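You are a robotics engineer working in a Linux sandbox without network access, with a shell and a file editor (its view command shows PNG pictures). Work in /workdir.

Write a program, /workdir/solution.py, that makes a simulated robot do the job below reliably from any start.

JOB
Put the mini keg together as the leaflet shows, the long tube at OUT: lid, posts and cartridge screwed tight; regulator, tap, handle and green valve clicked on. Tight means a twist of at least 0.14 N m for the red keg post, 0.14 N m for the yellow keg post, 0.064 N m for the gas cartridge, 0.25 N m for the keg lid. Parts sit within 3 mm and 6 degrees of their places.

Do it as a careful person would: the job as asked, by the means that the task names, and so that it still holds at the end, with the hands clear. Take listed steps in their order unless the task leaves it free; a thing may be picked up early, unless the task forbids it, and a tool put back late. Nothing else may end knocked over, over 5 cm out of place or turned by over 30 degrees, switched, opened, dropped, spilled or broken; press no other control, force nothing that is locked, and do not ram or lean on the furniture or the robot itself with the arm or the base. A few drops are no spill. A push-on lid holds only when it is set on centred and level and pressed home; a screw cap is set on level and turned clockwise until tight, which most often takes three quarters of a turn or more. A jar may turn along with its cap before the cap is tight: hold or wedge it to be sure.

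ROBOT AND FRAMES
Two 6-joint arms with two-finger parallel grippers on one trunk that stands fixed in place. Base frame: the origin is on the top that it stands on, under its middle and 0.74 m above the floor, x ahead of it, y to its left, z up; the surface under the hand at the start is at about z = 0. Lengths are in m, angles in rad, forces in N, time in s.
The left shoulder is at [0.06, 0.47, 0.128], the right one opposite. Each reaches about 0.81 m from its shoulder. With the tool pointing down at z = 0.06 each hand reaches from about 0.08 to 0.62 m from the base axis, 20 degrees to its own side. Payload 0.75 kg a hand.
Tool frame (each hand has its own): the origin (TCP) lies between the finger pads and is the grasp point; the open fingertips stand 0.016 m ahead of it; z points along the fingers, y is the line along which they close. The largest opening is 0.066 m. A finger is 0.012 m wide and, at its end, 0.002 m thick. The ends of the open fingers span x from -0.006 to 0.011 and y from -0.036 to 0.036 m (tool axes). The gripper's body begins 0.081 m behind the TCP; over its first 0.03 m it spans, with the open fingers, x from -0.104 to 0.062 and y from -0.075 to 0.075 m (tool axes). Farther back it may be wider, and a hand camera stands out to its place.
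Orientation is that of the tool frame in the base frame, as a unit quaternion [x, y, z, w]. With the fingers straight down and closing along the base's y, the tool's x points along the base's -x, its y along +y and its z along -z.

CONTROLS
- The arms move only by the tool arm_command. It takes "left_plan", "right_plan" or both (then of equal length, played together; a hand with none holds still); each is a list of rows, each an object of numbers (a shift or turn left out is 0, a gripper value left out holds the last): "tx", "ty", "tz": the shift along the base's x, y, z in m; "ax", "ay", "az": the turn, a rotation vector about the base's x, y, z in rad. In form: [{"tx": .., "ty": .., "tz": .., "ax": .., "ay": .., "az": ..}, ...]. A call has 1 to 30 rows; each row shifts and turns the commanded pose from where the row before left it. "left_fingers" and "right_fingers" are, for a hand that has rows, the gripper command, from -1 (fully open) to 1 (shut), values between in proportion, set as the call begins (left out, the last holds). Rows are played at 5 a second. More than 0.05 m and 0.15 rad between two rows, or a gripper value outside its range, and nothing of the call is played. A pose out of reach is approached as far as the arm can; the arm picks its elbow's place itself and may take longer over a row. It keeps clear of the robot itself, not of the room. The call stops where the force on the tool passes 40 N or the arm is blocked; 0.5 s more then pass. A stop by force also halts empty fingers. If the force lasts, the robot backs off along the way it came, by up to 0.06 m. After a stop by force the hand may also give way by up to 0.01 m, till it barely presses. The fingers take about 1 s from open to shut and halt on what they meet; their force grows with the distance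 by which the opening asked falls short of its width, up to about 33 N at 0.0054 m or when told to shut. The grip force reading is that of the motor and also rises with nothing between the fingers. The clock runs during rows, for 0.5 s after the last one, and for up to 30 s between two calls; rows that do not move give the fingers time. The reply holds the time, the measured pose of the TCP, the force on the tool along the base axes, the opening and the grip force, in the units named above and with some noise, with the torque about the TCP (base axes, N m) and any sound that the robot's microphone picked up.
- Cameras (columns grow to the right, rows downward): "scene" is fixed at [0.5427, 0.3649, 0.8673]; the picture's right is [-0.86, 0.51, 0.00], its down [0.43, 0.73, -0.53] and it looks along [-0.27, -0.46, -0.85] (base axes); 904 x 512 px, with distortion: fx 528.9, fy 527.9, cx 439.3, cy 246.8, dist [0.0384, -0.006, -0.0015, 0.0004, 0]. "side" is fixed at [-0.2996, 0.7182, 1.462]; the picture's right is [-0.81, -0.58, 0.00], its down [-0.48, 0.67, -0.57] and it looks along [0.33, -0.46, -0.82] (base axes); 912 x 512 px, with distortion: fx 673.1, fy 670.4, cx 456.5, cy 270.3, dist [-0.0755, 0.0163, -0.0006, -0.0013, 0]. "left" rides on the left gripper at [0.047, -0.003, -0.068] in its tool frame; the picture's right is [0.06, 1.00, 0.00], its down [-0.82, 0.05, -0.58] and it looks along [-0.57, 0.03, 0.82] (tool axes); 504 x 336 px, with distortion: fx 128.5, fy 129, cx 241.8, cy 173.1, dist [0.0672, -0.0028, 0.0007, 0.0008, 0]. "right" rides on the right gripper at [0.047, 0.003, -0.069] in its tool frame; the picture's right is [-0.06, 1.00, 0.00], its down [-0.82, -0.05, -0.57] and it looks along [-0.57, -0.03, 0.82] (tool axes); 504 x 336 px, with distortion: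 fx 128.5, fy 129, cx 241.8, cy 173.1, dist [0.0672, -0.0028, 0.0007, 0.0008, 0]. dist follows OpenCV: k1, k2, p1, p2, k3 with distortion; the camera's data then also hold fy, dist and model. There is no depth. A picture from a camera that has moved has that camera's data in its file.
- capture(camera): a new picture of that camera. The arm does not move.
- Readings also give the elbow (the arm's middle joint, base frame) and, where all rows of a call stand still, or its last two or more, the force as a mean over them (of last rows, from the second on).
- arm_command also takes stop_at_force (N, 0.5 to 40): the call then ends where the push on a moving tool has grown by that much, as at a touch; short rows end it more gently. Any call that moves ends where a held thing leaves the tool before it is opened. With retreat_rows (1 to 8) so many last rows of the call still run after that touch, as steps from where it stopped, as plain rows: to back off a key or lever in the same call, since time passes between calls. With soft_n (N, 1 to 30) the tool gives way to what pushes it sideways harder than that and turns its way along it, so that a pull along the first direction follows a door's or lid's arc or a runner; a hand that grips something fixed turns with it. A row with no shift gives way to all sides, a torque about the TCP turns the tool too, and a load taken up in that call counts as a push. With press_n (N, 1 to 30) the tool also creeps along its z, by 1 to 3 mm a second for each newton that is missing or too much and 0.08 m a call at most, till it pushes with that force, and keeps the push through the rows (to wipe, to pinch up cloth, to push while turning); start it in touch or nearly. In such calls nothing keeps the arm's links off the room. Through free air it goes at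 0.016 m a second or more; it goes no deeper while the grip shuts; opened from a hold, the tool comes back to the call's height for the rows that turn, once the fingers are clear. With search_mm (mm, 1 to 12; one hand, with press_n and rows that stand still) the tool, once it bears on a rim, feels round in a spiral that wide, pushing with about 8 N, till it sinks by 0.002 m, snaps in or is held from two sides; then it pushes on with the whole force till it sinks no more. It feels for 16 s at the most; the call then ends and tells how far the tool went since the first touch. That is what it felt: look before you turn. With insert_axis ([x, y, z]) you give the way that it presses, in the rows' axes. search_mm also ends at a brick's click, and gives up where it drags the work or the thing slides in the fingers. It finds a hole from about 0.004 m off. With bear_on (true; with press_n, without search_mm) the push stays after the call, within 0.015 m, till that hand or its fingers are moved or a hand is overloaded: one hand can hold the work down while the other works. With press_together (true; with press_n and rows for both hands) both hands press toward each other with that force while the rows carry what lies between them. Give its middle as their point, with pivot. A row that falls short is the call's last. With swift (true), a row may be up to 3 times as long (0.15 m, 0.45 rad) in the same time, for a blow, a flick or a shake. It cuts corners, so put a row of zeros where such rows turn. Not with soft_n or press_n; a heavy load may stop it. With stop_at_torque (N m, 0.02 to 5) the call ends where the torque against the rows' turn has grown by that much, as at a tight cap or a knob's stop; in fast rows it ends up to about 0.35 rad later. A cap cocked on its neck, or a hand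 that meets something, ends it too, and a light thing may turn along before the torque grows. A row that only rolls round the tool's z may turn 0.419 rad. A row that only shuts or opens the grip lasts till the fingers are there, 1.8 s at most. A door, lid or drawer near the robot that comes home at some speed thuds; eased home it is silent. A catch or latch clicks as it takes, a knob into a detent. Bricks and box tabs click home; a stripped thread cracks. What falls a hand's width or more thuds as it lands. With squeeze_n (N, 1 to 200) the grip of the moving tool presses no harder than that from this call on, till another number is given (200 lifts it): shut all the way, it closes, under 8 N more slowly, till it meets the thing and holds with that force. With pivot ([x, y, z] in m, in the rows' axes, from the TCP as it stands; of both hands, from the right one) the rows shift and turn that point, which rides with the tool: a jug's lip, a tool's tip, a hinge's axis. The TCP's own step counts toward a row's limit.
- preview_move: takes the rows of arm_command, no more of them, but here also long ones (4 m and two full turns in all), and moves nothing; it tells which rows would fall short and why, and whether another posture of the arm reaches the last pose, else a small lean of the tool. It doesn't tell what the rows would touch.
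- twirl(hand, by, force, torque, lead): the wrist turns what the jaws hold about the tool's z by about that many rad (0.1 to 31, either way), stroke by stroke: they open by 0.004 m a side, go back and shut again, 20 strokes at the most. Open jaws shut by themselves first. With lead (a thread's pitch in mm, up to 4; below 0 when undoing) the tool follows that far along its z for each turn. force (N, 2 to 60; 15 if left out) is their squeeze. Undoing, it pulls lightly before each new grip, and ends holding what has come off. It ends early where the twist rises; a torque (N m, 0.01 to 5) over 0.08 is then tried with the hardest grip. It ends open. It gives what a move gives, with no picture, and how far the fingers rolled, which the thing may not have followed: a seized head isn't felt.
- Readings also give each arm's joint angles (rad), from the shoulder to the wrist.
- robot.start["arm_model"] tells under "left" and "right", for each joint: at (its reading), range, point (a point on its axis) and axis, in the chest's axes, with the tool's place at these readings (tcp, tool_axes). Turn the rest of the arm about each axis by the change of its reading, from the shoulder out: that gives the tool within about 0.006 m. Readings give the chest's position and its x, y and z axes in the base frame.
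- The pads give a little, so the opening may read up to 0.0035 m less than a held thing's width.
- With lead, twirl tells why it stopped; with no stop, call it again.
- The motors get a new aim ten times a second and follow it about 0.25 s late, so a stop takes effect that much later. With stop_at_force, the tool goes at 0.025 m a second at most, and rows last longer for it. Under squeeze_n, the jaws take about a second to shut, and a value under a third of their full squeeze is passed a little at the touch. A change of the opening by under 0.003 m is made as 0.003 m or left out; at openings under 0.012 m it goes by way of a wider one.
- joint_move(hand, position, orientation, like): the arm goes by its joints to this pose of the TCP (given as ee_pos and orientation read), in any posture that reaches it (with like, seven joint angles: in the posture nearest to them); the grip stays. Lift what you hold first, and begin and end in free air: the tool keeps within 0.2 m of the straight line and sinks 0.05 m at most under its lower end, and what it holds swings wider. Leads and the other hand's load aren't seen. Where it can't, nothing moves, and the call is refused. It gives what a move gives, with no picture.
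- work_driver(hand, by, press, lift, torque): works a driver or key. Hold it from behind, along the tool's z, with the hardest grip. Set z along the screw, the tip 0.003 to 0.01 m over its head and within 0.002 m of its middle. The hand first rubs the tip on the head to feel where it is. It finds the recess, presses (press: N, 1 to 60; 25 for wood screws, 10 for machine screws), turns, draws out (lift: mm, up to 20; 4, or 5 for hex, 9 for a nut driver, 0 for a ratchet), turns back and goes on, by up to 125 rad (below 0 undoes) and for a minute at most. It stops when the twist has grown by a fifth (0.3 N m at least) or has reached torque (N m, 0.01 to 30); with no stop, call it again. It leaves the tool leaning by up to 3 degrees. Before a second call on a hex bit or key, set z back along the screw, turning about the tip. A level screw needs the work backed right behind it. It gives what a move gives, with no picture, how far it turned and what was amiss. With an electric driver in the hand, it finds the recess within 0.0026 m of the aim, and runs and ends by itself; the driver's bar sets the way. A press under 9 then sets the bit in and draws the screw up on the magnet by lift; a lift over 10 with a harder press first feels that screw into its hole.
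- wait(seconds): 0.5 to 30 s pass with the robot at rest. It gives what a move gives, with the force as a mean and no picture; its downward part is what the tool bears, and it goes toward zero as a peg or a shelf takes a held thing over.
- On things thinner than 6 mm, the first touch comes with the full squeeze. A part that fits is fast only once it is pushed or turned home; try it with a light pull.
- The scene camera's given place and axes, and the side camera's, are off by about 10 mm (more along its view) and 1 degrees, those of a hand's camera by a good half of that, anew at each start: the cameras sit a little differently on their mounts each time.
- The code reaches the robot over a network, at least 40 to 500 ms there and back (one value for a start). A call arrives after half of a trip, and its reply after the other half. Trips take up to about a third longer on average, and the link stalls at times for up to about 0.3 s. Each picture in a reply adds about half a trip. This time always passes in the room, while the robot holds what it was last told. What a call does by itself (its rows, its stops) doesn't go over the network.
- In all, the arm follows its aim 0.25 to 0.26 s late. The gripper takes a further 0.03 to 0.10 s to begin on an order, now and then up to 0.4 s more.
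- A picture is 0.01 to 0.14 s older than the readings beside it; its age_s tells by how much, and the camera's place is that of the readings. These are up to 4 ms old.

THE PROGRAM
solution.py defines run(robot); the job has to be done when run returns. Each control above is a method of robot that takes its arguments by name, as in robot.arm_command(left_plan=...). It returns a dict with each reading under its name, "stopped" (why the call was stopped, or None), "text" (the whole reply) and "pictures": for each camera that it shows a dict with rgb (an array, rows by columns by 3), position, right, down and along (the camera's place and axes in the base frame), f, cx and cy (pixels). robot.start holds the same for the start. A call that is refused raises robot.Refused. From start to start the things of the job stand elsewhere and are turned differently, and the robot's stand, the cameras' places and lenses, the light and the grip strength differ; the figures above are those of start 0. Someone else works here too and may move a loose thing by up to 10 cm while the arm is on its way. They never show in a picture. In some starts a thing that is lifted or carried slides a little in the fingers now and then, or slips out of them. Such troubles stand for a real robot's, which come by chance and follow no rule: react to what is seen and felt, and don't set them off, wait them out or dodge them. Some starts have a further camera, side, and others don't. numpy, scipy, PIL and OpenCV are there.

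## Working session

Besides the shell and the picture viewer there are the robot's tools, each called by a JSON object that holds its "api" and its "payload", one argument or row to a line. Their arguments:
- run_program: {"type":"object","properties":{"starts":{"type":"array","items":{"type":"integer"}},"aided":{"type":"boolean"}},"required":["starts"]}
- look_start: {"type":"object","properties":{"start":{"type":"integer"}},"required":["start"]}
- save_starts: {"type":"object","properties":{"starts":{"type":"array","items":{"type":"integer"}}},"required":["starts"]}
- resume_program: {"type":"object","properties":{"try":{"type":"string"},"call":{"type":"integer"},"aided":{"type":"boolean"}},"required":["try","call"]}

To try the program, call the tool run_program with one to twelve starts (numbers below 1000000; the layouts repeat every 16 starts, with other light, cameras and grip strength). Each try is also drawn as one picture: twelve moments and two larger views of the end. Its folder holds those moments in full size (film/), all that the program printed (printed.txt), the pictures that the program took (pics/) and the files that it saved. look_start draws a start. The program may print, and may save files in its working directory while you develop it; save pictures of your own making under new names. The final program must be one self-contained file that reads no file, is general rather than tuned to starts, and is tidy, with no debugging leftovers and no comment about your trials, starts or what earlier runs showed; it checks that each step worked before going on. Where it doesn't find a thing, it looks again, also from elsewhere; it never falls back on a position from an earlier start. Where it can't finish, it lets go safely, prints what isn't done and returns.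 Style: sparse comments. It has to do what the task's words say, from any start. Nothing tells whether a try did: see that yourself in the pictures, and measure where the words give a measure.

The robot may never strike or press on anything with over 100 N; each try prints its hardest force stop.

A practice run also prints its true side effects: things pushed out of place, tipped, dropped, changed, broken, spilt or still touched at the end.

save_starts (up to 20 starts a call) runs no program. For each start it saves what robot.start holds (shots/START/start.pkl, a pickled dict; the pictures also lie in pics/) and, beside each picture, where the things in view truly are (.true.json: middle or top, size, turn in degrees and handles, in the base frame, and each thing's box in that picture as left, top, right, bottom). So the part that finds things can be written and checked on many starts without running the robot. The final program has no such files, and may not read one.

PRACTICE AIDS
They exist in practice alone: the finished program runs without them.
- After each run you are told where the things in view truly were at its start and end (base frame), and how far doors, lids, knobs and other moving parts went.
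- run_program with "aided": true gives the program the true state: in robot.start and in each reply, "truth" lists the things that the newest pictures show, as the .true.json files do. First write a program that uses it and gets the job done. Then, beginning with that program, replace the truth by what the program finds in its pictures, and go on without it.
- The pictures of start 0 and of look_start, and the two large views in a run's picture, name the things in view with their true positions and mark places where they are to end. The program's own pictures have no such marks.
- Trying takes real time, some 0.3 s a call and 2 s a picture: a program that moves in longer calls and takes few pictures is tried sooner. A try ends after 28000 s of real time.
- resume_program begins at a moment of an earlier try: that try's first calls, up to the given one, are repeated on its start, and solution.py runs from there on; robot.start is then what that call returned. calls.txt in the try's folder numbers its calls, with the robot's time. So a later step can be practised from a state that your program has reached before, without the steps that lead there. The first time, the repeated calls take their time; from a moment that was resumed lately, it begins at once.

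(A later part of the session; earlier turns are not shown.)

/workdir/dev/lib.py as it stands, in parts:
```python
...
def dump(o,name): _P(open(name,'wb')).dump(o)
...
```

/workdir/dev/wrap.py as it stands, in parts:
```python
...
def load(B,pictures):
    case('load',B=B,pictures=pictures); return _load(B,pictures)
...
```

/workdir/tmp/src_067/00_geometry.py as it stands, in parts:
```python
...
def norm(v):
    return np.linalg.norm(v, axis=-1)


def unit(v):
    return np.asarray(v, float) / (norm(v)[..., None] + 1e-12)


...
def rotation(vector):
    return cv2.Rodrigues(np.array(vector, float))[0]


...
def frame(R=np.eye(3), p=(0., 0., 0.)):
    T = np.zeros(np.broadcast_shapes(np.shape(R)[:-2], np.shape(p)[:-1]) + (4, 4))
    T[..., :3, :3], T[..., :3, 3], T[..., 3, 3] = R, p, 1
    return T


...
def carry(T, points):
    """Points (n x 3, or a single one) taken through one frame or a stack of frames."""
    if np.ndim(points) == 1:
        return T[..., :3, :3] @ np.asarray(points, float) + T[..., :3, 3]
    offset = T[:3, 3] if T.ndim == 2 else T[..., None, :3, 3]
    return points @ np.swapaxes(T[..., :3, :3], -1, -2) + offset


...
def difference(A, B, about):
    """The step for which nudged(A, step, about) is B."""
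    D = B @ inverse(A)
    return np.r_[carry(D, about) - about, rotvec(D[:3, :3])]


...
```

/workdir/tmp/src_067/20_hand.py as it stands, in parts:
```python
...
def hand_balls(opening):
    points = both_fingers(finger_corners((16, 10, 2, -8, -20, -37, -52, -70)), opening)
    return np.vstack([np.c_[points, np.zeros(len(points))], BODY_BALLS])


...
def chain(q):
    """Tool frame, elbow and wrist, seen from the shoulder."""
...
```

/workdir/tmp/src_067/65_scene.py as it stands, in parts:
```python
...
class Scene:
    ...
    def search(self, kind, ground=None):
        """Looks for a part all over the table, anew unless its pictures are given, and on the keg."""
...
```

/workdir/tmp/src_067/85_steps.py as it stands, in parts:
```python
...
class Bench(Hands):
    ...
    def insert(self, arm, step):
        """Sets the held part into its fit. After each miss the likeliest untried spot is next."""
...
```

```bash
cd /workdir && cat > solution.py <<'EOF'
import numpy as np
def show(tag, r):
    print(tag, r.get('stopped'), '|', [l for l in r['text'].splitlines() if not l.startswith(('left_','right_','chest','clock'))], r['clock'])
    print('   ', np.round(r['left_ee_pos'], 4), np.round(r['left_joint angles'], 3), r['left_opening'], r['left_wrist_force'])
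def run(robot):
    z = np.array([0.65, 0.419, -0.636])
    rows = [dict(zip(('tx','ty','tz'), (-z * 0.008).tolist()))] * 6
    print(robot.preview_move(left_plan=rows)['text'])
    show('back', robot.arm_command(left_plan=rows + [{}] * 2))
    show('still', robot.arm_command(left_plan=[{}] * 2))
    show('up', robot.arm_command(left_plan=[{'tz': 0.01}] * 4))
    for d in ((-1,0,0),(0,-1,0),(1,0,0),(0,1,0)):
        print(d, robot.preview_move(left_plan=[dict(zip(('tx','ty','tz'), (np.array(d) * 0.01).tolist()))] * 10)['text'][:400])
    robot.capture(camera='scene'); robot.capture(camera='left')
EOF
```

```text
(no output)
```

{"api": "resume_program", "payload": {
  "try": "067_start112",
  "call": 657
}}

```text
start 112: the program ran to its end; ended at 1210 s after 10 calls; force stops 0; side effects: none; picture: runs/069_start112/film.png
truly, at the start (base frame, m): mini keg middle [0.326, -0.062, 0.063], turned -90.0 degrees; short dip tube middle [0.519, 0.19, 0.018], turned -118.0 degrees; long dip tube middle [0.419, 0.212, 0.057], turned -100.0 degrees; poppet valve middle [0.361, 0.274, 0.013], turned -21.0 degrees; poppet valve middle [0.138, 0.19, 0.013], turned 131.0 degrees; lid gasket middle [0.328, -0.399, 0.003], turned 13.0 degrees; keg lid middle [0.258, -0.274, 0.007], turned 99.0 degrees; relief valve middle [0.459, -0.069, 0.009], turned 28.0 degrees; red keg post middle [0.312, 0.104, 0.013], turned -96.0 degrees; yellow keg post middle [0.283, -0.196, 0.013], turned 162.0 degrees; gas regulator middle [0.173, 0.004, 0.014], turned 138.0 degrees; tap coupler middle [0.175, -0.093, 0.01], turned -13.0 degrees; tap handle middle [0.356, -0.291, 0.011], turned -148.0 degrees; gas cartridge middle [0.253, 0.101, 0.036], turned -80.0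 degrees; cartridge block middle [0.253, 0.101, 0.015], turned -80.0 degrees; tube block middle [0.41, 0.159, 0.011], turned -100.0 degrees
truly, at the end (base frame, m): mini keg middle [0.327, -0.062, 0.063], turned -90.0 degrees; short dip tube middle [0.327, -0.004, 0.108], turned -90.0 degrees; long dip tube middle [0.326, -0.121, 0.073], turned -41.0 degrees; poppet valve middle [0.327, -0.005, 0.132], turned 83.0 degrees; poppet valve middle [0.326, -0.12, 0.132], turned 103.0 degrees; lid gasket middle [0.326, -0.063, 0.115], turned -122.0 degrees; keg lid middle [0.327, -0.062, 0.125], turned -18.0 degrees; relief valve middle [0.327, -0.062, 0.137], turned -61.0 degrees; red keg post middle [0.141, 0.189, 0.011], turned -77.0 degrees; yellow keg post middle [0.283, -0.196, 0.013], turned 162.0 degrees; gas regulator middle [0.173, 0.004, 0.014], turned 138.0 degrees; tap coupler middle [0.175, -0.093, 0.01], turned -13.0 degrees; tap handle middle [0.356, -0.291, 0.011], turned -148.0 degrees; gas cartridge middle [0.253, 0.101, 0.036], turned -80.0 degrees; cartridge block middle [0.253, 0.101, 0.015], turned -80.0 degrees; tube block middle [0.41, 0.159, 0.011], turned -99.0 degrees
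left hand would fall short: row 1, 2, 3, 4, 5, 6 (row 1: the arm would meet the robot's body; short by 0.008 m and 0.0 rad; another posture of the arm reaches the last pose)
back None | ["left hand out of reach, approached as far as the arm can: row 1 (row 1: the arm would meet the robot's body; short by 0.008 m and 0.0 rad)", "left joints allow a turn about the tool's z of: [2.443, 0.0]"] 1206.4
    [0.1364 0.1677 0.0379] [ 1.707  0.424  0.     1.934 -0.63   1.477 -0.499] 0.0538 [0.4, 0.1, -2.0]
still None | ["left joints allow a turn about the tool's z of: [2.443, 0.0]"] 1207.5
    [0.1364 0.1676 0.0381] [ 1.707  0.422  0.     1.934 -0.63   1.477 -0.499] 0.0538 [0.2, -1.0, -1.7]
up None | ["left joints allow a turn about the tool's z of: [2.443, -3.491]"] 1209.0
    [0.1365 0.1675 0.0759] [ 1.709  0.342  0.     1.908 -0.627  1.567 -0.564] 0.0538 [0.3, -0.4, -3.6]
(-1, 0, 0) every row is in reach
(0, -1, 0) left hand would fall short: row 3, 4, 5, 6, 7, 8, 9, 10 (row 3: the arm would meet the robot's body; short by 0.007 m and 0.0 rad; no clear posture reaches the last pose from here; it does with the tool turned by [0.262, 0.227, 0.401] rad about the base axes)
(1, 0, 0) every row is in reach
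(0, 1, 0) every row is in reach
```

```bash
cd /workdir && cat dev/lib.py | head -90; sed -n 1,127p src/20_hand.py; grep -n "BACK_OFF\b" src/*.py | head -3; grep -l "robot's body" runs/*/printed.txt runs/*/log.txt 2>/dev/null | head
```

```text
"""loads the concatenated sources as this module's namespace, plus drawing helpers"""
import os
os.environ.setdefault('OPENBLAS_NUM_THREADS','1')
import glob, pickle, json, time, sys
for _f in sorted(glob.glob(os.environ.get('LIBSRC','/workdir/src')+'/*.py')): exec(compile(open(_f).read(),_f,'exec'))
np.set_printoptions(precision=4, suppress=True, linewidth=170)
def montage(ims,cols,out='/workdir/tmp/a.png'):
    h=max(i.shape[0] for i in ims); w=max(i.shape[1] for i in ims)
    M=np.zeros((h*((len(ims)+cols-1)//cols),w*cols,3),np.uint8)
    for k,i in enumerate(ims): M[k//cols*h:k//cols*h+i.shape[0],k%cols*w:k%cols*w+i.shape[1]]=i
    cv2.imwrite(out,M[...,::-1])
def draw(p,uvs=(),size=400,box=None,text='',gamma=1,pad=8,rgb=None):
    """box: (x0,y0,x1,y1), 'auto' (round the first point set) or None (whole)"""
    rgb=p.rgb if rgb is None else rgb
    if isinstance(box,str):
        if len(uvs[0]): lo,hi=uvs[0].min(0),uvs[0].max(0); r=(hi-lo).max()/2+pad; c=(lo+hi)/2; box=np.r_[c-r,c+r]
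        else: box=None
    if box is None: box=(0,0,rgb.shape[1],rgb.shape[0])
    s=size/(box[2]-box[0]); A=np.array([[s,0,-box[0]*s],[0,s,-box[1]*s]],float)
    im=cv2.warpAffine(rgb,A,(size,int((box[3]-box[1])*s+.5)),flags=cv2.INTER_CUBIC)
    if gamma!=1: im=(255*(im/255.)**gamma).astype(np.uint8)
    for uv,col in zip(uvs,[(0,255,0),(255,0,255),(0,255,255),(0,0,255),(255,255,0)]*9):
        for u in np.reshape(uv,(-1,2)): cv2.circle(im,tuple(np.round(np.clip((u-box[:2])*s,-999,9999)*16).astype(int)),13,col,-1,cv2.LINE_AA,4)
    if text: cv2.putText(im,text,(3,13),0,.45,(0,0,0),3); cv2.putText(im,text,(3,13),0,.45,(255,255,255),1)
    return im
def oldpic(f):
    d=pickle.load(open(f[:-4]+'.pkl','rb')); d['rgb']=cv2.imread(f)[...,::-1].copy(); p=Picture(d); p.state=d['state']; p.truth=d['truth']; return p
class Tape:
    """records every reply for replay"""
    def __init__(s,robot):
        s.robot=robot; s.start=robot.start; s.Refused=robot.Refused; s.n=0; s.f=open('tape.pkl','wb'); pickle.dump(('start',{},robot.start),s.f); s.t0=time.time()
    def __getattr__(s,name):
        if name.startswith('__'): raise AttributeError(name)
        def call(**k):
            s.n+=1
            try: r=getattr(s.robot,name)(**k)
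            except s.Refused as e:
                print('REFUSED',name,e); pickle.dump((name,k,{'refused':str(e)}),s.f); raise
            lean=dict(r); lean['pictures']={c:{**p,'rgb':cv2.imencode('.png',p['rgb'])[1]} for c,p in (r.get('pictures') or {}).items()}
            pickle.dump((name,k,lean),s.f); s.f.flush(); s.last=r
            if r.get('truth'): s.truth=r['truth']
            if r.get('stopped'): print('  [stop]',s.n,name,r['stopped'])
            return r
        return call
def tape(run):
    f=open(f'{run}/tape.pkl','rb'); out=[]
    while True:
        try: out.append(pickle.load(f))
        except Exception: return out
def unpack(r):
    r=dict(r); r['pictures']={c:{**p,'rgb':cv2.imdecode(p['rgb'],1)} for c,p in r['pictures'].items()}; return r
class Replay:
    class Refused(Exception): pass
    def __init__(s,run,n=0): s.T=tape(run); s.start=s.T[0][2]; s.n=n
    def __getattr__(s,name):
        if name.startswith('__'): raise AttributeError(name)
        def call(**k):
            s.n+=1; n,_,r=s.T[s.n]
            assert n==name,(s.n,n,name)
            if 'refused' in r: raise s.Refused(r['refused'])
            if r.get('truth'): s.truth=r['truth']
            return unpack(r)
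        return call
class _P(pickle.Pickler):
    def persistent_id(s,o):
        if isinstance(o,(Tape,Replay)): return 'robot'
        if isinstance(o,Kind):
            for k,v in globals().items():
                if v is o: return k
    def reducer_override(s,o):
        if isinstance(o,Picture):
            d={k:v for k,v in o.__dict__.items() if k not in('cache','rgb','free')}
            return _pic,(cv2.imencode('.png',o.rgb)[1],cv2.imencode('.png',o.free)[1]),d
        return NotImplemented
def _pic(rgb,free):
    p=Picture.__new__(Picture); p.rgb=cv2.imdecode(rgb,1); p.free=cv2.imdecode(free,0); return p
def dump(o,name): _P(open(name,'wb')).dump(o)
def undump(name,robot=None):
    class U(pickle.Unpickler):
        def persistent_load(s,k): return robot if k=='robot' else globals()[k]
    return U(open(name,'rb')).load()
def truths(start):
    out={}
    for f in glob.glob(f'/workdir/shots/{start%16}/pics/*.true.json'):
        for t in json.load(open(f))['things']: out[t['name'],tuple(t['centre'])]=t
    return list(out.values())
def start_no(): return int(os.getcwd().split('start')[-1].split('_')[0])

NAMES={'lid gasket':GASKET,'keg lid':LID,'relief valve':VALVE,'short dip tube':SHORT_TUBE,'long dip tube':LONG_TUBE,'poppet valve':POPPET,'red keg post':RED_POST,'yellow keg post':YELLOW_POST,'gas regulator':REGULATOR,'tap coupler':TAP,'tap handle':HANDLE,'gas cartridge':CARTRIDGE,'tube block':TUBE_BLOCK,'cartridge block':CARTRIDGE_BLOCK,'valve block':VALVE_BLOCK}

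# ---------------------------------------------------------------- the robot's shape

UPPER_ARM, FOREARM, HAND = np.array([0.05955, 0., 0.3]), 0.3, 0.1997
TOOL = np.array([[0., 0., 1.], [0., 1., 0.], [-1., 0., 0.]])
JOINT_LOW = np.array([-1.2, -1.3, 0.42, -2.9, 0.28, -2.93])
JOINT_HIGH = np.array([1.2, 1.1, 2.75, 2.9, 2.05, 2.93])
WIDE = 0.066
TIP = np.array([3., 0., 16.]) * MM

# One finger in tool axes (mm), y counted from its own tip: edges in sight, then cross-sections
# (z, least and most x, least and most y).
FINGER_EDGES = [((-1.28, 0.21, 16.), (7.23, 0.22, 16.), 5),
                ((8.24, 1.46, 16.34), (18.85, 25., -37.54), 14),
                ((-26.39, 6.92, -52.23), (-1.53, 0.2, 16.01), 16),
                ((18.35, 7.22, -52.42), (10.09, 6.05, -43.53), 4),
                ((-19.58, 8.04, -72.), (-19.17, 7.86, -60.), 4)]
FINGER_CUTS = np.array([(16, -3, 9.3, 0.2, 2), (10, -4, 9.3, 0.8, 4.6), (-37.5, -21, 19, 5.4, 25),
                        (-43, -23, 24.5, 6, 27), (-52, -27, 24.5, 7, 28), (-58, -24, 22, 7.5, 28),
                        (-81, -20, 18.5, 8, 28)])
# Balls (x, y, z, radius in mm) that cover the rail, the motor and both camera housings.
BODY_BALLS = np.array(
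    [(0, y, -95, 18) for y in range(-60, 61, 20)] + [(0, 0, z, 36) for z in (-125, -160, -195)]
    + [(50, 0, -76, 15), (46, 0, -94, 13), (28, 0, -104, 14), (-45, 0, -135, 20)]
    + [(x, y, z, 18) for x, z in ((-74, -102), (-92, -104), (-92, -128)) for y in (-10, 10)]) * MM


def finger_corners(heights):
    z = np.array(heights, float)
    x0, x1, y0, y1 = (np.interp(-z, -FINGER_CUTS[:, 0], c) for c in FINGER_CUTS.T[1:])
    return np.vstack([np.stack([x, y, z], 1) for x in (x0, (x0 + x1) / 2, x1) for y in (y0, y1)]) * MM


def both_fingers(points, opening):
    one = points + [0, opening / 2, 0]
    return np.vstack([one, one * [1, -1, 1]])


def hand_balls(opening):
    points = both_fingers(finger_corners((16, 10, 2, -8, -20, -37, -52, -70)), opening)
    return np.vstack([np.c_[points, np.zeros(len(points))], BODY_BALLS])


def hand_hulls(opening):
    """What the hand hides from another camera."""
    fingers = [half for heights in ((16, 10, -37.5), (-37.5, -43, -52, -81))
               for half in np.split(both_fingers(finger_corners(heights), opening), 2)]
    boxes = [((-16, 16), (-76, 76), (-110, -80)), ((-36, 62), (-30, 30), (-200, -81)),
             ((36, 64), (-15, 15), (-90, -62))]
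    return [Hull(points, 1 * MM) for points in fingers + [grid(*box) * MM for box in boxes]]


def finger_edges(opening):
    P = np.vstack([np.linspace(a, b, n + 2)[1:-1] for a, b, n in FINGER_EDGES]) * MM
    t = np.vstack([np.tile(unit(np.subtract(b, a)), (n, 1)) for a, b, n in FINGER_EDGES])
    return both_fingers(P, opening), np.vstack([t, t * [-1, 1, -1]])


def mask_fingers(picture, tool, opening):
    picture.free[:] = 1
    for heights in (np.linspace(16, -52, 18), np.linspace(-37, -72, 12)):
        for points in np.split(both_fingers(finger_corners(heights), opening), 2):
            uv = picture.project(carry(tool, points)).round().astype(np.int32)
            cv2.fillConvexPoly(picture.free, cv2.convexHull(uv), 0)
    picture.free = cv2.erode(picture.free, np.ones((5, 5), np.uint8))


def find_mount(picture, mount, opening):
    """Where the camera truly sits on the hand, from where it sees the fingers."""
    P, t = finger_edges(opening)

    def edges(picture, T):
        keep = picture.shows(picture.project(carry(T, P)))
        return carry(T, P[keep]), t[keep] @ T[:3, :3].T

    picture.pose = mount
    steps = grid(span(12, 2), span(12, 2), span(20, 2)) * MM @ mount[:3, :3].T
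    fits = [Fit([picture], edges, T, TIP, np.repeat([5 * MM, 0.015], 3), (6, 4, 3, 2, 1.5), sign=-1)
            for T in likeliest([picture], edges, np.eye(4), frame(p=steps), sign=-1)]
    best = max(fits, key=lambda fit: fit.score)
    return inverse(best.pose) @ mount, best.score


def chain(q):
    """Tool frame, elbow and wrist, seen from the shoulder."""
    upper = turn(Z, q[..., 0]) @ turn(Y, q[..., 1])
    fore = upper @ turn(Y, q[..., 2] - np.pi / 2)
    hand = fore @ turn(X, q[..., 3]) @ turn(Y, q[..., 4]) @ turn(X, q[..., 5])
    elbow = upper @ UPPER_ARM
    wrist = elbow + fore[..., 0] * FOREARM
    return frame(hand @ TOOL, wrist + hand[..., 0] * HAND), elbow, wrist


def unchain(T):
    """Joint angles for tool frames seen from the shoulder; nan where out of reach."""
    w = T[..., :3, 3] - T[..., :3, 2] * HAND
    upper, bend, d = norm(UPPER_ARM), np.arctan2(UPPER_ARM[0], UPPER_ARM[2]), norm(w)
    with np.errstate(invalid='ignore'):
        lift = np.arccos((upper ** 2 + d * d - FOREARM ** 2) / (2 * upper * d))
        fold = np.arccos((upper ** 2 + FOREARM ** 2 - d * d) / (2 * upper * FOREARM))
    waist = np.arctan2(w[..., 1], w[..., 0])
    shoulder = np.arctan2(norm(w[..., :2]), w[..., 2]) - lift - bend
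    elbow = np.pi - fold + bend
    fore = turn(Z, waist) @ turn(Y, shoulder + elbow - np.pi / 2)
    M = np.swapaxes(fore, -1, -2) @ T[..., :3, :3] @ TOOL.T
    return np.stack([waist, shoulder, elbow, np.arctan2(M[..., 1, 0], -M[..., 2, 0]),
                     np.arccos(np.clip(M[..., 0, 0], -1, 1)),
                     np.arctan2(M[..., 0, 1], M[..., 0, 2])], -1)


def jacobian(q, point=np.zeros(3)):
    """How a point of the tool shifts, and how the tool turns, with each joint."""
    T, *moved = chain(q + np.vstack([np.zeros(6), 1e-5 * np.eye(6)]))[0]
    return np.array([difference(T, M, carry(T, point)) for M in moved]).T / 1e-5


def weight_moments(q):
    """The arm's own weight as a moment on the shoulder and on the elbow (N m)."""
    T, elbow, wrist = chain(q)
    out = turn(Z, q[..., 0])[..., 0]
    e, w, z = ((v * out).sum(-1) for v in (elbow, wrist, T[..., :3, 2]))
    on_elbow = 14.4 * (w - e) + 0.67 * z
    return np.stack([on_elbow + 25.2 * e, on_elbow], -1)


def tool_frame(point, heading, tilt=0.):
    """The tool at a point with its camera's side facing heading; tilt leans the hand that way."""
    return frame(turn(Z, heading) @ turn(Y, tilt) @ np.diag([1., -1., -1.]), point)
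src/70_plan.py:8:BACK_OFF, PLAY, RELEASE = 0.028, 0.014, 0.008
src/70_plan.py:84:    ways = [-BACK_OFF * tools[:, :3, 2], UP * rise]
src/70_plan.py:115:    ways = [-BACK_OFF * tools[:, :3, 2], UP * rise]
runs/069_start112/printed.txt
```

```bash
cd /workdir && cat src/70_plan.py; sed -n 60,118p src/00_geometry.py
```

```text
# ---------------------------------------------------------------- choosing grasps

HEADINGS = np.arange(24) * 15 * DEG
LEANS = np.arange(-23, 25) * 7.5 * DEG
DEPTHS = np.array([13.5, 11., 8.]) * MM
PAD = np.array([(TIP[0] / MM + x, 0.2 + 0.097 * (16 - z), z) for z in np.arange(16, -30, -1.6)
                for x in np.linspace(min(-6, 0.36 * z - 10.3), max(6, 8.2 - 0.2 * z), 9)]) * MM
BACK_OFF, PLAY, RELEASE = 0.028, 0.014, 0.008


class Grasps:
    """All ways to hold a kind of part, by grip, heading, lean and depth.

    The last grip takes the part by its two ends, which only serves to move it on the table."""

    def __init__(self, kind):
        grips = np.array(kind.grips + [Grip(kind.height / 2 / MM, kind.height / MM, cost=1)])
        index = grid(*(np.arange(len(a)) for a in (grips, HEADINGS, LEANS, DEPTHS)))
        self.shape = tuple(index.max(0) + 1)
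        height, self.width, aside, deeper = grips[index[:, 0], :4].T * MM
        heading, self.lean, depth = HEADINGS[index[:, 1]], LEANS[index[:, 2]], DEPTHS[index[:, 3]]
        self.cost = grips[index[:, 0], 4] + 0.5 * ramp(depth, DEPTHS[-1], DEPTHS[0])
        self.depth = depth - deeper  # dev
        self.by_ends = index[:, 0] == len(kind.grips)
        self.point = np.stack([aside * np.sin(heading), -aside * np.cos(heading), height], 1)
        self.axes = turn(X, self.by_ends * np.pi / 2) @ turn(Z, heading)
        self.tool = (frame(self.axes, self.point) @ tool_frame(np.zeros(3), 0., self.lean)
                     @ shift(-TIP[0], 0, deeper - depth))
        self.fits = ~self.by_ends | (np.abs(np.sin(heading)) < 0.01) & kind.round & (0.02 < kind.height < 0.056)
        part = Thing(kind, np.eye(4))
        for width in np.unique(self.width[self.fits]):
            own = self.fits & (self.width == width)
            tools = self.tool[own]
            gaps = part.distance(carry(tools, both_fingers(PAD, width))).reshape(len(tools), 2, -1).min(2)
            clear = (part.distance(carry(tools, BODY_BALLS[:, :3])) > BODY_BALLS[:, 3]).all(1)
            self.fits[own] = ((gaps > -0.3 * MM) & (gaps < 1.2 * MM)).all(1) & clear


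@functools.lru_cache(None)
def grasps_of(kind):
    return Grasps(kind)


def posture_cost(arm, q):
    """Grows near the ends of the joints' ranges, with the arm stretched or folded and the forearm rolled."""
    q = q - arm.facing * np.eye(6)[0]
    return (3 * ramp(np.minimum(q - JOINT_LOW, JOINT_HIGH - q).min(-1), 0.25, 0) ** 2
            + 2 * ramp(q[..., 2], 1.1, 0.45) ** 2 + 3 * ramp(q[..., 2], 2.45, 2.7) ** 2 + 0.3 * np.abs(q[..., 3]))


def access_cost(arm, tools, widths, play, ways, ignore):
    """How awkward it is to work at these frames, with the fingers from widths to play wider.

    The hand also has to shift by each of the ways."""
    q = arm.solve(np.array([tools] + [frame(p=way) @ tools for way in ways]))
    cost = np.where(arm.reaches(q).all(0), posture_cost(arm, q).max(0), np.inf)
    ignore = [*ignore, arm.world.other(arm)]
    tips = np.flatnonzero(norm(hand_balls(0)[:, :3] - TIP) < 0.02)
    for width in np.unique(widths):
        own = np.flatnonzero(np.isfinite(cost) & (widths == width))
        if len(own):
            centres, radii = arm.balls(q[:, own], min(width + play, WIDE))
            ends = np.concatenate([centres[:, :, tips], arm.balls(q[:1, own], width)[0][:, :, tips]])
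            near = arm.world.room(ends, radii[tips], arm, ignore).min(0)
            far = arm.world.room(np.delete(centres, tips, 2), np.delete(radii, tips), arm, ignore).min(0)
            cost[own] += np.where((near > -MM) & (far > MM),
                                  8 * ramp(near, 2.5 * MM, -MM) ** 2 + 6 * ramp(far, 14 * MM, 0) ** 2, np.inf)
    return cost


def grounded(world, part):
    """The part's pose with the error in its height taken out, and how far it must rise to be free."""
    low = carry(part.pose, part.kind.skin)[:, 2].min()
    for thing in world.things:
        for hole in carry(thing.pose, thing.kind.holes):
            if norm(hole - part.pose[:3, 3]) < 0.008:
                return shift(z=hole[2] - low) @ part.pose, thing.middle[2] - hole[2] + 0.012
    level = min((0, DECK * MM, LID_TOP * MM), key=lambda level: abs(level - low))
    return shift(z=(level - low) * (abs(level - low) < 0.01)) @ part.pose, 0.03 if level else 0.015


def play_at(arm, part, tools, widths, rise):
    """The costs of taking a part at these frames, and the fingers' play: less if it lies hemmed in."""
    ways = [-BACK_OFF * tools[:, :3, 2], UP * rise]
    wide = access_cost(arm, tools, widths, PLAY, ways, [part])
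    if wide.min(initial=np.inf) > 3:
        narrow = access_cost(arm, tools, widths, RELEASE, ways, [part]) + 1.5
        if narrow.min(initial=np.inf) < wide.min(initial=np.inf):
            return narrow, RELEASE
    return wide, PLAY


def pick_costs(arm, part):
    grasps = grasps_of(part.kind)
    pose, rise = grounded(arm.world, part)
    tools = pose @ grasps.tool
    cost = np.full(len(tools), np.inf)
    own = grasps.fits & (tools[:, 2, 2] < -0.15) & (np.abs(tools[:, 2, 1]) < 0.55)
    cost[own] = (play_at(arm, part, tools[own], grasps.width[own], rise)[0]
                 + grasps.cost[own] + 4 * np.abs(tools[own, 2, 1]))
    for failed in arm.world.tried:
        alike = ramp((tools[:, :3, :3] * failed[:3, :3]).sum((1, 2)), 2.3, 3)
        cost += 2 * alike * (norm(tools[:, :3, 3] - failed[:3, 3]) < 0.04)
    return cost.reshape(grasps.shape)


def place_costs(arm, kind, seat, rise, play, ignore):
    """By the hand's heading at the seat.

    Leaning a little to the camera's side shows the seat best; a level hand or a stretched arm
    misses a fine fit."""
    grasps = grasps_of(kind)
    own = ~grasps.by_ends & (np.abs(grasps.lean) < 91 * DEG)
    tools, cost = seat @ grasps.tool[own], np.full(len(own), np.inf)
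    ways = [-BACK_OFF * tools[:, :3, 2], UP * rise]
    foot = carry(inverse(grasps.tool[own] @ arm.mount()), np.zeros(3))
    stretch = ramp(np.nan_to_num(arm.solve(tools)[:, 2]), 1.4, 0.7)
    cost[own] = (access_cost(arm, tools, grasps.width[own], RELEASE, ways, ignore)
                 + 1.5 * (grasps.lean[own] - 0.2) ** 2 + 8 * ramp(-foot[:, 1] / foot[:, 2], 0.7, 1.2) ** 2
                 + 6 * MM / play * stretch ** 2 + 4 * ramp(np.abs(grasps.lean[own]), 70 * DEG, 90 * DEG))
    return cost.reshape(grasps.shape)


class Plan:
    """One of a kind's grasps, for an arm; yaw is how the part will be turned at its seat."""

    def __init__(self, arm, kind, index, cost, yaw=0.):
        grasps = grasps_of(kind)
        k = np.ravel_multi_index(index, grasps.shape)
        self.arm, self.cost, self.yaw = arm, cost, yaw
        self.tool, self.point, self.width, self.axes = grasps.tool[k], grasps.point[k], grasps.width[k], grasps.axes[k]
        self.lean, self.depth = grasps.lean[k], grasps.depth[k]  # dev
        self.opening = min(self.width + PLAY, WIDE)


def cheapest(plans):
    return min(plans, key=lambda plan: plan.cost)


def best_grasp(arm, kind, costs):
    return Plan(arm, kind, np.unravel_index(costs.argmin(), costs.shape), costs.min())


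def best_transfer(arm, kind, pick, place, yaw_cost):
    steps = np.arange(len(HEADINGS))
    total = pick[:, :, None] + place[:, None] + yaw_cost[steps - steps[:, None]][..., None, None]
    grip, taken, put, lean, depth = np.unravel_index(total.argmin(), total.shape)
    return Plan(arm, kind, (grip, taken, lean, depth), total.min(), HEADINGS[put - taken])


def free_spots(world, part, count=2):
    """For each arm, roomy places on the table that it reaches with ease."""
    xs, ys = np.arange(0.14, 0.5, 0.01), np.arange(-0.5, 0.24, 0.01)
    cells = grid(xs, ys, [0.01]).reshape(len(xs), -1, 3)
    room = np.min([thing.distance(cells) for thing in world.things if thing is not part], axis=0)
    spots = []
    for arm in world.arms:
        ease = np.minimum(room, 0.11) - 0.3 * np.abs(norm((cells - arm.shoulder)[..., :2]) - 0.38)
        spots += [cells[k] * [1, 1, 0] for k in peaks(ease, count, 8) if room[k] > 0.035]
    return spots


def on_table(kind, T):
    """The pose T moved to stand on the table at the origin."""
    return shift(*-carry(T, kind.middle)[:2], -carry(T, kind.skin)[:, 2].min()) @ T


def table_poses(world, part, lying):
    """Free places to stand a part on, and to lay it in the way of one pose."""
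    kind = part.kind
    rests = [np.eye(4)] if lying[2, 2] > 0.95 else [on_table(kind, lying), np.eye(4)][:1 + int(kind.stands)]
    return [frame(p=spot) @ spin(yaw) @ rest for spot in free_spots(world, part) for rest in rests
            for yaw in ([0] if kind.round and rest[2, 2] > 0.95 else HEADINGS[::3])]


def way_round(world, part, picks, places, yaw_cost):
    """Total cost, grasp and new pose for first moving a part to where it is better taken from."""
    start, kind, ways = part.pose, part.kind, [(np.inf, None, None)]
    for part.pose in table_poses(world, part, kind.rests[0] if start[2, 2] < -0.7 else start):
        again = {arm: pick_costs(arm, part) for arm in world.arms}
        first = cheapest(best_grasp(arm, kind, picks[arm] + again[arm]) for arm in again)
        second = cheapest(best_transfer(arm, kind, again[arm], places[arm], yaw_cost) for arm in again)
        ways.append((first.cost + min(second.cost, 40), first, part.pose))
    part.pose = start
    return min(ways, key=lambda way: way[0])


def best_stroke(arm, part, height, width):
    """A grasp for screwing a part in, at the start of the longest arc that the hand can turn."""
    best = Plan(arm, part.kind, (0, 0, 0, 0), np.inf)
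    best.width, best.opening, best.point = width, min(width + PLAY, WIDE), UP * height
    for lean in span(25, 5) * DEG:
        tools = tool_frame(best.point, HEADINGS, lean) @ shift(z=-DEPTHS[1])
        costs = np.tile(access_cost(arm, part.pose @ tools, np.full(len(tools), width), PLAY,
                                    [UP * 0.012, UP * -0.003], [part]), 2)
        for last, count in itertools.product(range(len(tools)), range(3, len(tools))):
            cost = costs[last:last + count].max() + 30 / count + 8 * abs(lean)
            if cost < best.cost:
                best.cost, best.arc = cost, HEADINGS[count - 1]
                best.lean = lean  # dev
                best.tool = tools[(last + count - 1) % len(tools)]
    return best
def frame(R=np.eye(3), p=(0., 0., 0.)):
    T = np.zeros(np.broadcast_shapes(np.shape(R)[:-2], np.shape(p)[:-1]) + (4, 4))
    T[..., :3, :3], T[..., :3, 3], T[..., 3, 3] = R, p, 1
    return T


def shift(x=0., y=0., z=0.):
    return frame(p=np.stack(np.broadcast_arrays(x, y, z), -1))


def spin(angle):
    return frame(turn(Z, angle))


def inverse(T):
    R = np.swapaxes(T[..., :3, :3], -1, -2)
    return frame(R, -(R @ T[..., :3, 3:])[..., 0])


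def carry(T, points):
    """Points (n x 3, or a single one) taken through one frame or a stack of frames."""
    if np.ndim(points) == 1:
        return T[..., :3, :3] @ np.asarray(points, float) + T[..., :3, 3]
    offset = T[:3, 3] if T.ndim == 2 else T[..., None, :3, 3]
    return points @ np.swapaxes(T[..., :3, :3], -1, -2) + offset


def nudged(T, step, about):
    """T shifted by step[:3] and turned by step[3:] about a point, all in the outer axes."""
    R = rotation(step[3:])
    return frame(R, about + step[:3] - R @ about) @ T


def difference(A, B, about):
    """The step for which nudged(A, step, about) is B."""
    D = B @ inverse(A)
    return np.r_[carry(D, about) - about, rotvec(D[:3, :3])]


def ring(radius, count, z=0.):
    a = np.arange(count) * 2 * np.pi / count
    return np.stack([radius * np.cos(a), radius * np.sin(a), np.full(count, z)], 1)


def grid(*axes):
    return np.stack(np.meshgrid(*axes, indexing='ij'), -1).reshape(-1, len(axes))


def span(reach, step):
    return np.arange(-round(reach / step), round(reach / step) + 1) * step


def ramp(value, zero, one):
    return np.clip((value - zero) / (one - zero), 0, 1)


def bend(a, b):
    """The least rotation that takes direction a to direction b."""
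    return rotation(unit(np.cross(a, b)) * angle_between(a, b))
```

```bash
cd /workdir && cat > solution.py <<'EOF'
import sys; sys.path.insert(0,'/workdir/dev')
from lib import *
import re
def quat(qv):
    x,y,z,w=qv/norm(qv); return rotation(2*np.arctan2(norm([x,y,z]),w)*unit(np.array([x,y,z])))
def run(robot):
    robot.arm_command(left_plan=[{'tz':0.02}]*6)
    robot.arm_command(left_plan=[{'tx':0.02}]*6)
    r=robot.arm_command(left_plan=[{}]*2)
    dice=np.random.default_rng(1); out=[]
    for side,sh in (('left',np.array([0.06,0.47,0.128])),('right',np.array([0.06,-0.47,0.128]))):
        print(side,r[side+'_elbow'],r[side+'_joint angles'],r[side+'_ee_pos'])
    side='left'
    ja=np.delete(r['left_joint angles'],2)
    q0=ja*np.array([-1,1,1,-1,1,-1])
    T0=frame(quat(np.array(r['left_orientation'])),r['left_ee_pos'])
    sh=T0[:3,3]-chain(q0)[0][:3,3]; print('shoulder',sh, np.abs(chain(q0)[0][:3,:3]-T0[:3,:3]).max())
    pole=np.arctan2(-sh[1],-sh[0])
    n=0
    while n<160:
        q=np.array([0,dice.uniform(-0.5,1.0),dice.uniform(0.6,2.6),dice.uniform(-2,2),dice.uniform(0.4,1.9),dice.uniform(-2.5,2.5)])
        T,e,w=chain(q)
        if not (0.02<T[2,3]+sh[2]<0.35 and T[2,2]<-0.15 and max(norm(w[:2]),norm(T[:2,3]))>0.40): continue
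        qs=np.tile(q,(29,1)); qs[:,0]=pole+0.75-np.arange(29)*0.025
        Ts=frame(p=sh)@chain(qs)[0]; rows=[]; A=T0
        for B in Ts:
            rows.append(dict(zip(('tx','ty','tz','ax','ay','az'),difference(A,B,A[:3,3]).tolist()))); A=B
        try: text=robot.preview_move(left_plan=rows)['text']
        except robot.Refused as x: text='REFUSED '+str(x)
        out.append((qs,sh,text)); n+=1
    pickle.dump(out,open('guard.pkl','wb'))
EOF
```

```text
(no output)
```

{"api": "resume_program", "payload": {
  "try": "067_start112",
  "call": 657
}}

```text
start 112: the program ran to its end; ended at 1237 s after 163 calls; force stops 0; side effects: none; picture: runs/070_start112/film.png
truly, at the start (base frame, m): mini keg middle [0.326, -0.062, 0.063], turned -90.0 degrees; short dip tube middle [0.519, 0.19, 0.018], turned -118.0 degrees; long dip tube middle [0.419, 0.212, 0.057], turned -100.0 degrees; poppet valve middle [0.361, 0.274, 0.013], turned -21.0 degrees; poppet valve middle [0.138, 0.19, 0.013], turned 131.0 degrees; lid gasket middle [0.328, -0.399, 0.003], turned 13.0 degrees; keg lid middle [0.258, -0.274, 0.007], turned 99.0 degrees; relief valve middle [0.459, -0.069, 0.009], turned 28.0 degrees; red keg post middle [0.312, 0.104, 0.013], turned -96.0 degrees; yellow keg post middle [0.283, -0.196, 0.013], turned 162.0 degrees; gas regulator middle [0.173, 0.004, 0.014], turned 138.0 degrees; tap coupler middle [0.175, -0.093, 0.01], turned -13.0 degrees; tap handle middle [0.356, -0.291, 0.011], turned -148.0 degrees; gas cartridge middle [0.253, 0.101, 0.036], turned -80.0 degrees; cartridge block middle [0.253, 0.101, 0.015], turned -80.0 degrees; tube block middle [0.41, 0.159, 0.011], turned -100.0 degrees
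truly, at the end (base frame, m): mini keg middle [0.327, -0.062, 0.063], turned -90.0 degrees; short dip tube middle [0.327, -0.004, 0.108], turned -90.0 degrees; long dip tube middle [0.326, -0.121, 0.073], turned -41.0 degrees; poppet valve middle [0.327, -0.005, 0.132], turned 83.0 degrees; poppet valve middle [0.326, -0.12, 0.132], turned 103.0 degrees; lid gasket middle [0.326, -0.063, 0.115], turned -122.0 degrees; keg lid middle [0.327, -0.062, 0.125], turned -18.0 degrees; relief valve middle [0.327, -0.062, 0.137], turned -61.0 degrees; red keg post middle [0.141, 0.189, 0.011], turned -77.0 degrees; yellow keg post middle [0.283, -0.196, 0.013], turned 162.0 degrees; gas regulator middle [0.173, 0.004, 0.014], turned 138.0 degrees; tap coupler middle [0.175, -0.093, 0.01], turned -13.0 degrees; tap handle middle [0.356, -0.291, 0.011], turned -148.0 degrees; gas cartridge middle [0.253, 0.101, 0.036], turned -80.0 degrees; cartridge block middle [0.253, 0.101, 0.015], turned -80.0 degrees; tube block middle [0.41, 0.159, 0.011], turned -99.0 degrees
left [0.08, 0.355, 0.411] [1.4, 0.194, 0.0, 1.791, -0.778, 1.588, -0.93] [0.2544, 0.1678, 0.1617]
right [-0.017, -0.4841, 0.4241] [0.183, -0.454, 0.0, 1.759, -0.005, 1.55, 0.005] [0.3238, -0.4225, 0.311]
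shoulder [0.0601 0.4697 0.1284] 0.0019044452491925878
```

```bash
cd /workdir && cat > tmp/guard.py <<'EOF'
import sys; sys.path.insert(0,'/workdir/dev')
from lib import *
import re, collections
out=pickle.load(open('runs/070_start112/guard.pkl','rb'))
print(collections.Counter(re.sub(r'[\d\.\-\[\], ]+',' ',t)[:130] for _,_,t in out).most_common(8))
B=hand_balls(0.054); rows=[]
for qs,sh,t in out:
    m=re.search(r"\(row (\d+): the arm would meet the robot's body",t)
    if not m and 'every row' not in t: continue
    k=int(m.group(1))-1 if m else None
    if k==0: continue
    def dist(q):
        T,e,w=chain(q); C=carry(frame(p=sh)@T,B[:,:3]); L=np.array([w+(e-w)*j/6 for j in range(0,7)])+sh
        dh=norm(C[:,:2])-B[:,3]; dl=norm(L[:,:2])
        return dh.min(),dh.argmin()-(len(B)-len(BODY_BALLS)),C[dh.argmin(),2],dl[0],dl[1:].min(),L[0,2]
    if k is None: rows.append((0,)+min((dist(q) for q in qs),key=lambda d:min(d[0],d[4]-.04)))
    else: rows.append((1,)+dist(qs[k]))
rows=np.array(rows)
hit=rows[rows[:,0]==1]; print(len(hit),len(rows))
for r in sorted(hit.tolist(),key=lambda r:-min(r[1],r[5]-.04))[:200:2]: print('hand %3.0f ball %3d z %3.0f | wrist %3.0f fore %3.0f z %3.0f'%(r[1]*1e3,r[2],r[3]*1e3,r[4]*1e3,r[5]*1e3,r[6]*1e3))
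q=np.array([-1.707,.424,1.934,.63,1.477,.499]); sh=out[0][1]; print(np.array(dist(q))*1e3)
EOF
python tmp/guard.py | cut -c1-600
```

```text
[('every row is in reach', 74), ("left hand would fall short: row (row : the arm would meet the robot's body; short by m and rad; no clear posture reaches the last ", 39), ('left hand would fall short: row (row : joint at its end ( is at the shoulder); short by m and rad; another posture of the arm reac', 27), ('left hand would fall short: row (row : joint at its end ( is at the shoulder); short by m and rad; no clear posture reaches the la', 16), ("left hand would fall short: row (row : the arm would meet the robot's body; short by m and rad; another posture of the arm reaches", 2), ("left ha
41 115
hand  46 ball  -4 z  74 | wrist 142 fore 142 z 233
hand  30 ball -88 z  72 | wrist 165 fore 193 z 241
hand  27 ball   6 z 113 | wrist  70 fore 110 z 225
hand  16 ball   0 z 125 | wrist 117 fore 122 z 213
hand  13 ball -64 z 114 | wrist 182 fore 210 z 251
hand  11 ball   6 z 316 | wrist  99 fore 146 z 342
hand   8 ball   0 z 131 | wrist 117 fore 125 z 159
hand   6 ball  18 z 372 | wrist  98 fore  73 z 317
hand   5 ball  13 z 233 | wrist  76 fore  59 z 273
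hand   4 ball -41 z 270 | wrist 134 fore 153 z 285
hand   4 ball  -9 z 278 | wrist 130 fore 157 z 320
hand   2 ball  16 z 249 | wrist 148 fore 130 z 221
hand   1 ball  -3 z 181 | wrist 117 fore 149 z 306
hand   1 ball  18 z 132 | wrist 106 fore  85 z 209
hand  -2 ball  19 z 141 | wrist  83 fore  60 z 235
hand  -4 ball  18 z 249 | wrist  80 fore 112 z 320
hand  -6 ball   7 z 297 | wrist  73 fore  99 z 328
hand  -7 ball   9 z 315 | wrist  28 fore  42 z 320
hand  -8 ball   0 z 212 | wrist 119 fore 133 z 227
hand -15 ball   1 z 235 | wrist  39 fore  75 z 341
hand  71 ball   9 z 191 | wrist 103 fore  24 z 194
[  50.4301 9000.      161.8059   84.1555  119.4158  164.7865]
```

```bash
cd /workdir && cat > tmp/guard2.py <<'EOF'
import sys; sys.path.insert(0,'/workdir/dev')
from lib import *
import re, collections
out=pickle.load(open('runs/070_start112/guard.pkl','rb'))
B=hand_balls(0.054); hits=[]; frees=[]
def balls(q,sh):
    T,e,w=chain(q); C=carry(frame(p=sh)@T,B[:,:3]); L=np.array([w+(e-w)*j/6 for j in range(0,7)])+sh
    return np.vstack([C,L]),np.r_[B[:,3],np.full(7,.025)]
for qs,sh,t in out:
    m=re.search(r"\(row (\d+): the arm would meet the robot's body; short by ([\d.]+)",t)
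    if m and int(m.group(1))>1:
        k=int(m.group(1))-1; hits.append(balls(qs[k],sh)[0]); frees+= [balls(q,sh)[0] for q in qs[:k]]
        print(k,m.group(2),end='; ')
    elif 'every row' in t: frees+=[balls(q,sh)[0] for q in qs]
R=balls(qs[0],sh)[1]; hits=np.array(hits); frees=np.array(frees)
stuck=balls(np.array([-1.707,.424,1.934,.63,1.477,.499]),sh)[0]
print()
res=[]
for x in np.arange(-.1,.1,.005):
  for y in np.arange(-.1,.1,.005):
    d=lambda C:(norm(C[...,:2]-[x,y])-R).min(-1)
    h=d(hits); res.append((np.mean(np.abs(h-np.median(h))),x,y,np.median(h),np.percentile(d(frees),[0,1]),d(stuck)))
for r in sorted(res,key=lambda r:r[0])[:5]: print(r)
_,x,y,*_=min(res,key=lambda r:r[0])
print(np.sort((norm(hits[...,:2]-[x,y])-R).min(-1)*1e3).round())
EOF
python tmp/guard2.py | cut -c1-400; python - <<'EOF'
import pickle
s=pickle.load(open('/workdir/shots/0/start.pkl','rb')); print(s.keys()); print(s['arm_model'].keys(), s['arm_model']['left'].keys())
EOF
```

```text
25 0.008; 24 0.004; 17 0.012; 18 0.004; 25 0.009; 25 0.01; 18 0.005; 26 0.012; 26 0.01; 20 0.015; 24 0.005; 19 0.016; 26 0.01; 27 0.014; 28 0.003; 18 0.006; 19 0.01; 19 0.004; 20 0.005; 20 0.013; 28 0.008; 27 0.012; 26 0.006; 20 0.006; 27 0.005; 13 0.004; 28 0.008; 23 0.005; 26 0.014; 23 0.015; 24 0.015; 22 0.013; 23 0.004; 18 0.006; 27 0.009; 17 0.011; 28 0.003; 20 0.006; 26 0.008; 27 0.014; 21 0
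(np.float64(0.0077835051761745285), np.float64(0.015000000000000097), np.float64(0.005000000000000088), np.float64(0.0005000844449352844), array([-0.0235, -0.0122]), np.float64(0.044951585055052395))
(np.float64(0.007840388534672465), np.float64(0.010000000000000092), np.float64(0.005000000000000088), np.float64(0.0010772016545288511), array([-0.0193, -0.0097]), np.float64(0.04481528311163806))
(np.float64(0.008046573331386416), np.float64(0.010000000000000092), np.float64(0.010000000000000092), np.float64(0.0027060109485076735), array([-0.0177, -0.0091]), np.float64(0.039815318641109265))
(np.float64(0.008267207289508109), np.float64(0.015000000000000097), np.float64(0.010000000000000092), np.float64(0.001060609965689581), array([-0.0225, -0.0112]), np.float64(0.039960592935838105))
(np.float64(0.008358933345285122), np.float64(0.005000000000000088), np.float64(0.010000000000000092), np.float64(0.002583778200420911), array([-0.0158, -0.0059]), np.float64(0.03999943027511299))
[-13. -12. -12. -12. -11. -11.  -9.  -9.  -9.  -9.  -7.  -5.  -5.  -4.  -4.  -3.  -2.  -2.  -1.   0.   1.   1.   1.   1.   2.   2.   2.   3.   3.   3.   3.   3.   4.
   9.  11.  14.  15.  21.  25.  27.  31.]
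dict_keys(['stopped', 'text', 'clock', 'left_ee_pos', 'left_orientation', 'left_wrist_force', 'left_torque', 'left_opening', 'left_grasp_force', 'left_joint angles', 'left_elbow', 'right_ee_pos', 'right_orientation', 'right_wrist_force', 'right_torque', 'right_opening', 'right_grasp_force', 'right_joint angles', 'right_elbow', 'chest position', 'chest axes', 'pictures', 'arm_model'])
dict_keys(['left', 'right']) dict_keys(['at', 'range', 'point', 'axis', 'slides', 'tcp', 'tool_axes'])
```

```bash
cd /workdir && python - <<'EOF'
import cv2,glob,numpy as np,json
fs=['runs/067_start118/pics/%s.png'%n for n in ('678_right','681_right','691_right','679_left','682_left','692_left')]
ims=[cv2.imread(f) for f in fs]
for f in fs: print(f[-14:],json.load(open(f[:-3]+'json'))['position'])
cv2.imwrite('tmp/a.png',np.vstack([np.hstack(ims[:3]),np.hstack(ims[3:])]))
EOF
```

```text
/678_right.png [0.3692, -0.1979, 0.216]
/681_right.png [0.3689, -0.1979, 0.2152]
/691_right.png [0.3686, -0.1978, 0.2137]
s/679_left.png [0.3039, -0.0246, 0.2515]
s/682_left.png [0.3016, -0.0252, 0.239]
s/692_left.png [0.3054, -0.0268, 0.2176]
```

View /workdir/tmp/a.png

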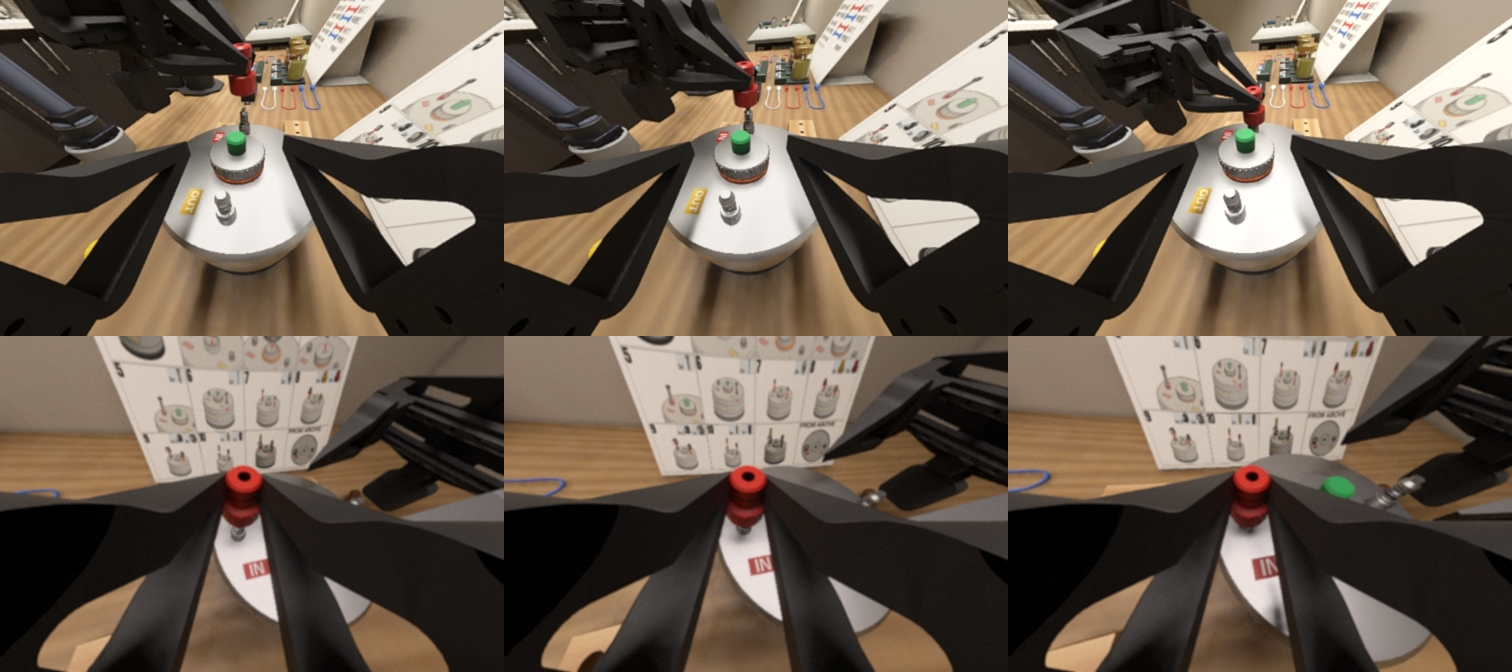

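```bash
cd /workdir && cat > solution.py <<'EOF'
import numpy as np
def show(tag, r):
    print(tag, r.get('stopped'), '|', [l for l in r['text'].splitlines() if not l.startswith(('left_','right_','chest','clock'))], r['clock'])
    print('   ', np.round(r['left_ee_pos'], 4), np.round(r['left_joint angles'], 3), r['left_opening'], r['left_wrist_force'], r['left_torque'])
def run(robot):
    show('start', robot.start)
    for c in ('left', 'right'):
        r = robot.capture(camera=c)
    print([(t['name'], t['centre'], t['tilt'], t['yaw']) for t in r.get('truth', []) if t['name'] in ('mini keg', 'red keg post')])
EOF
```

```text
(no output)
```

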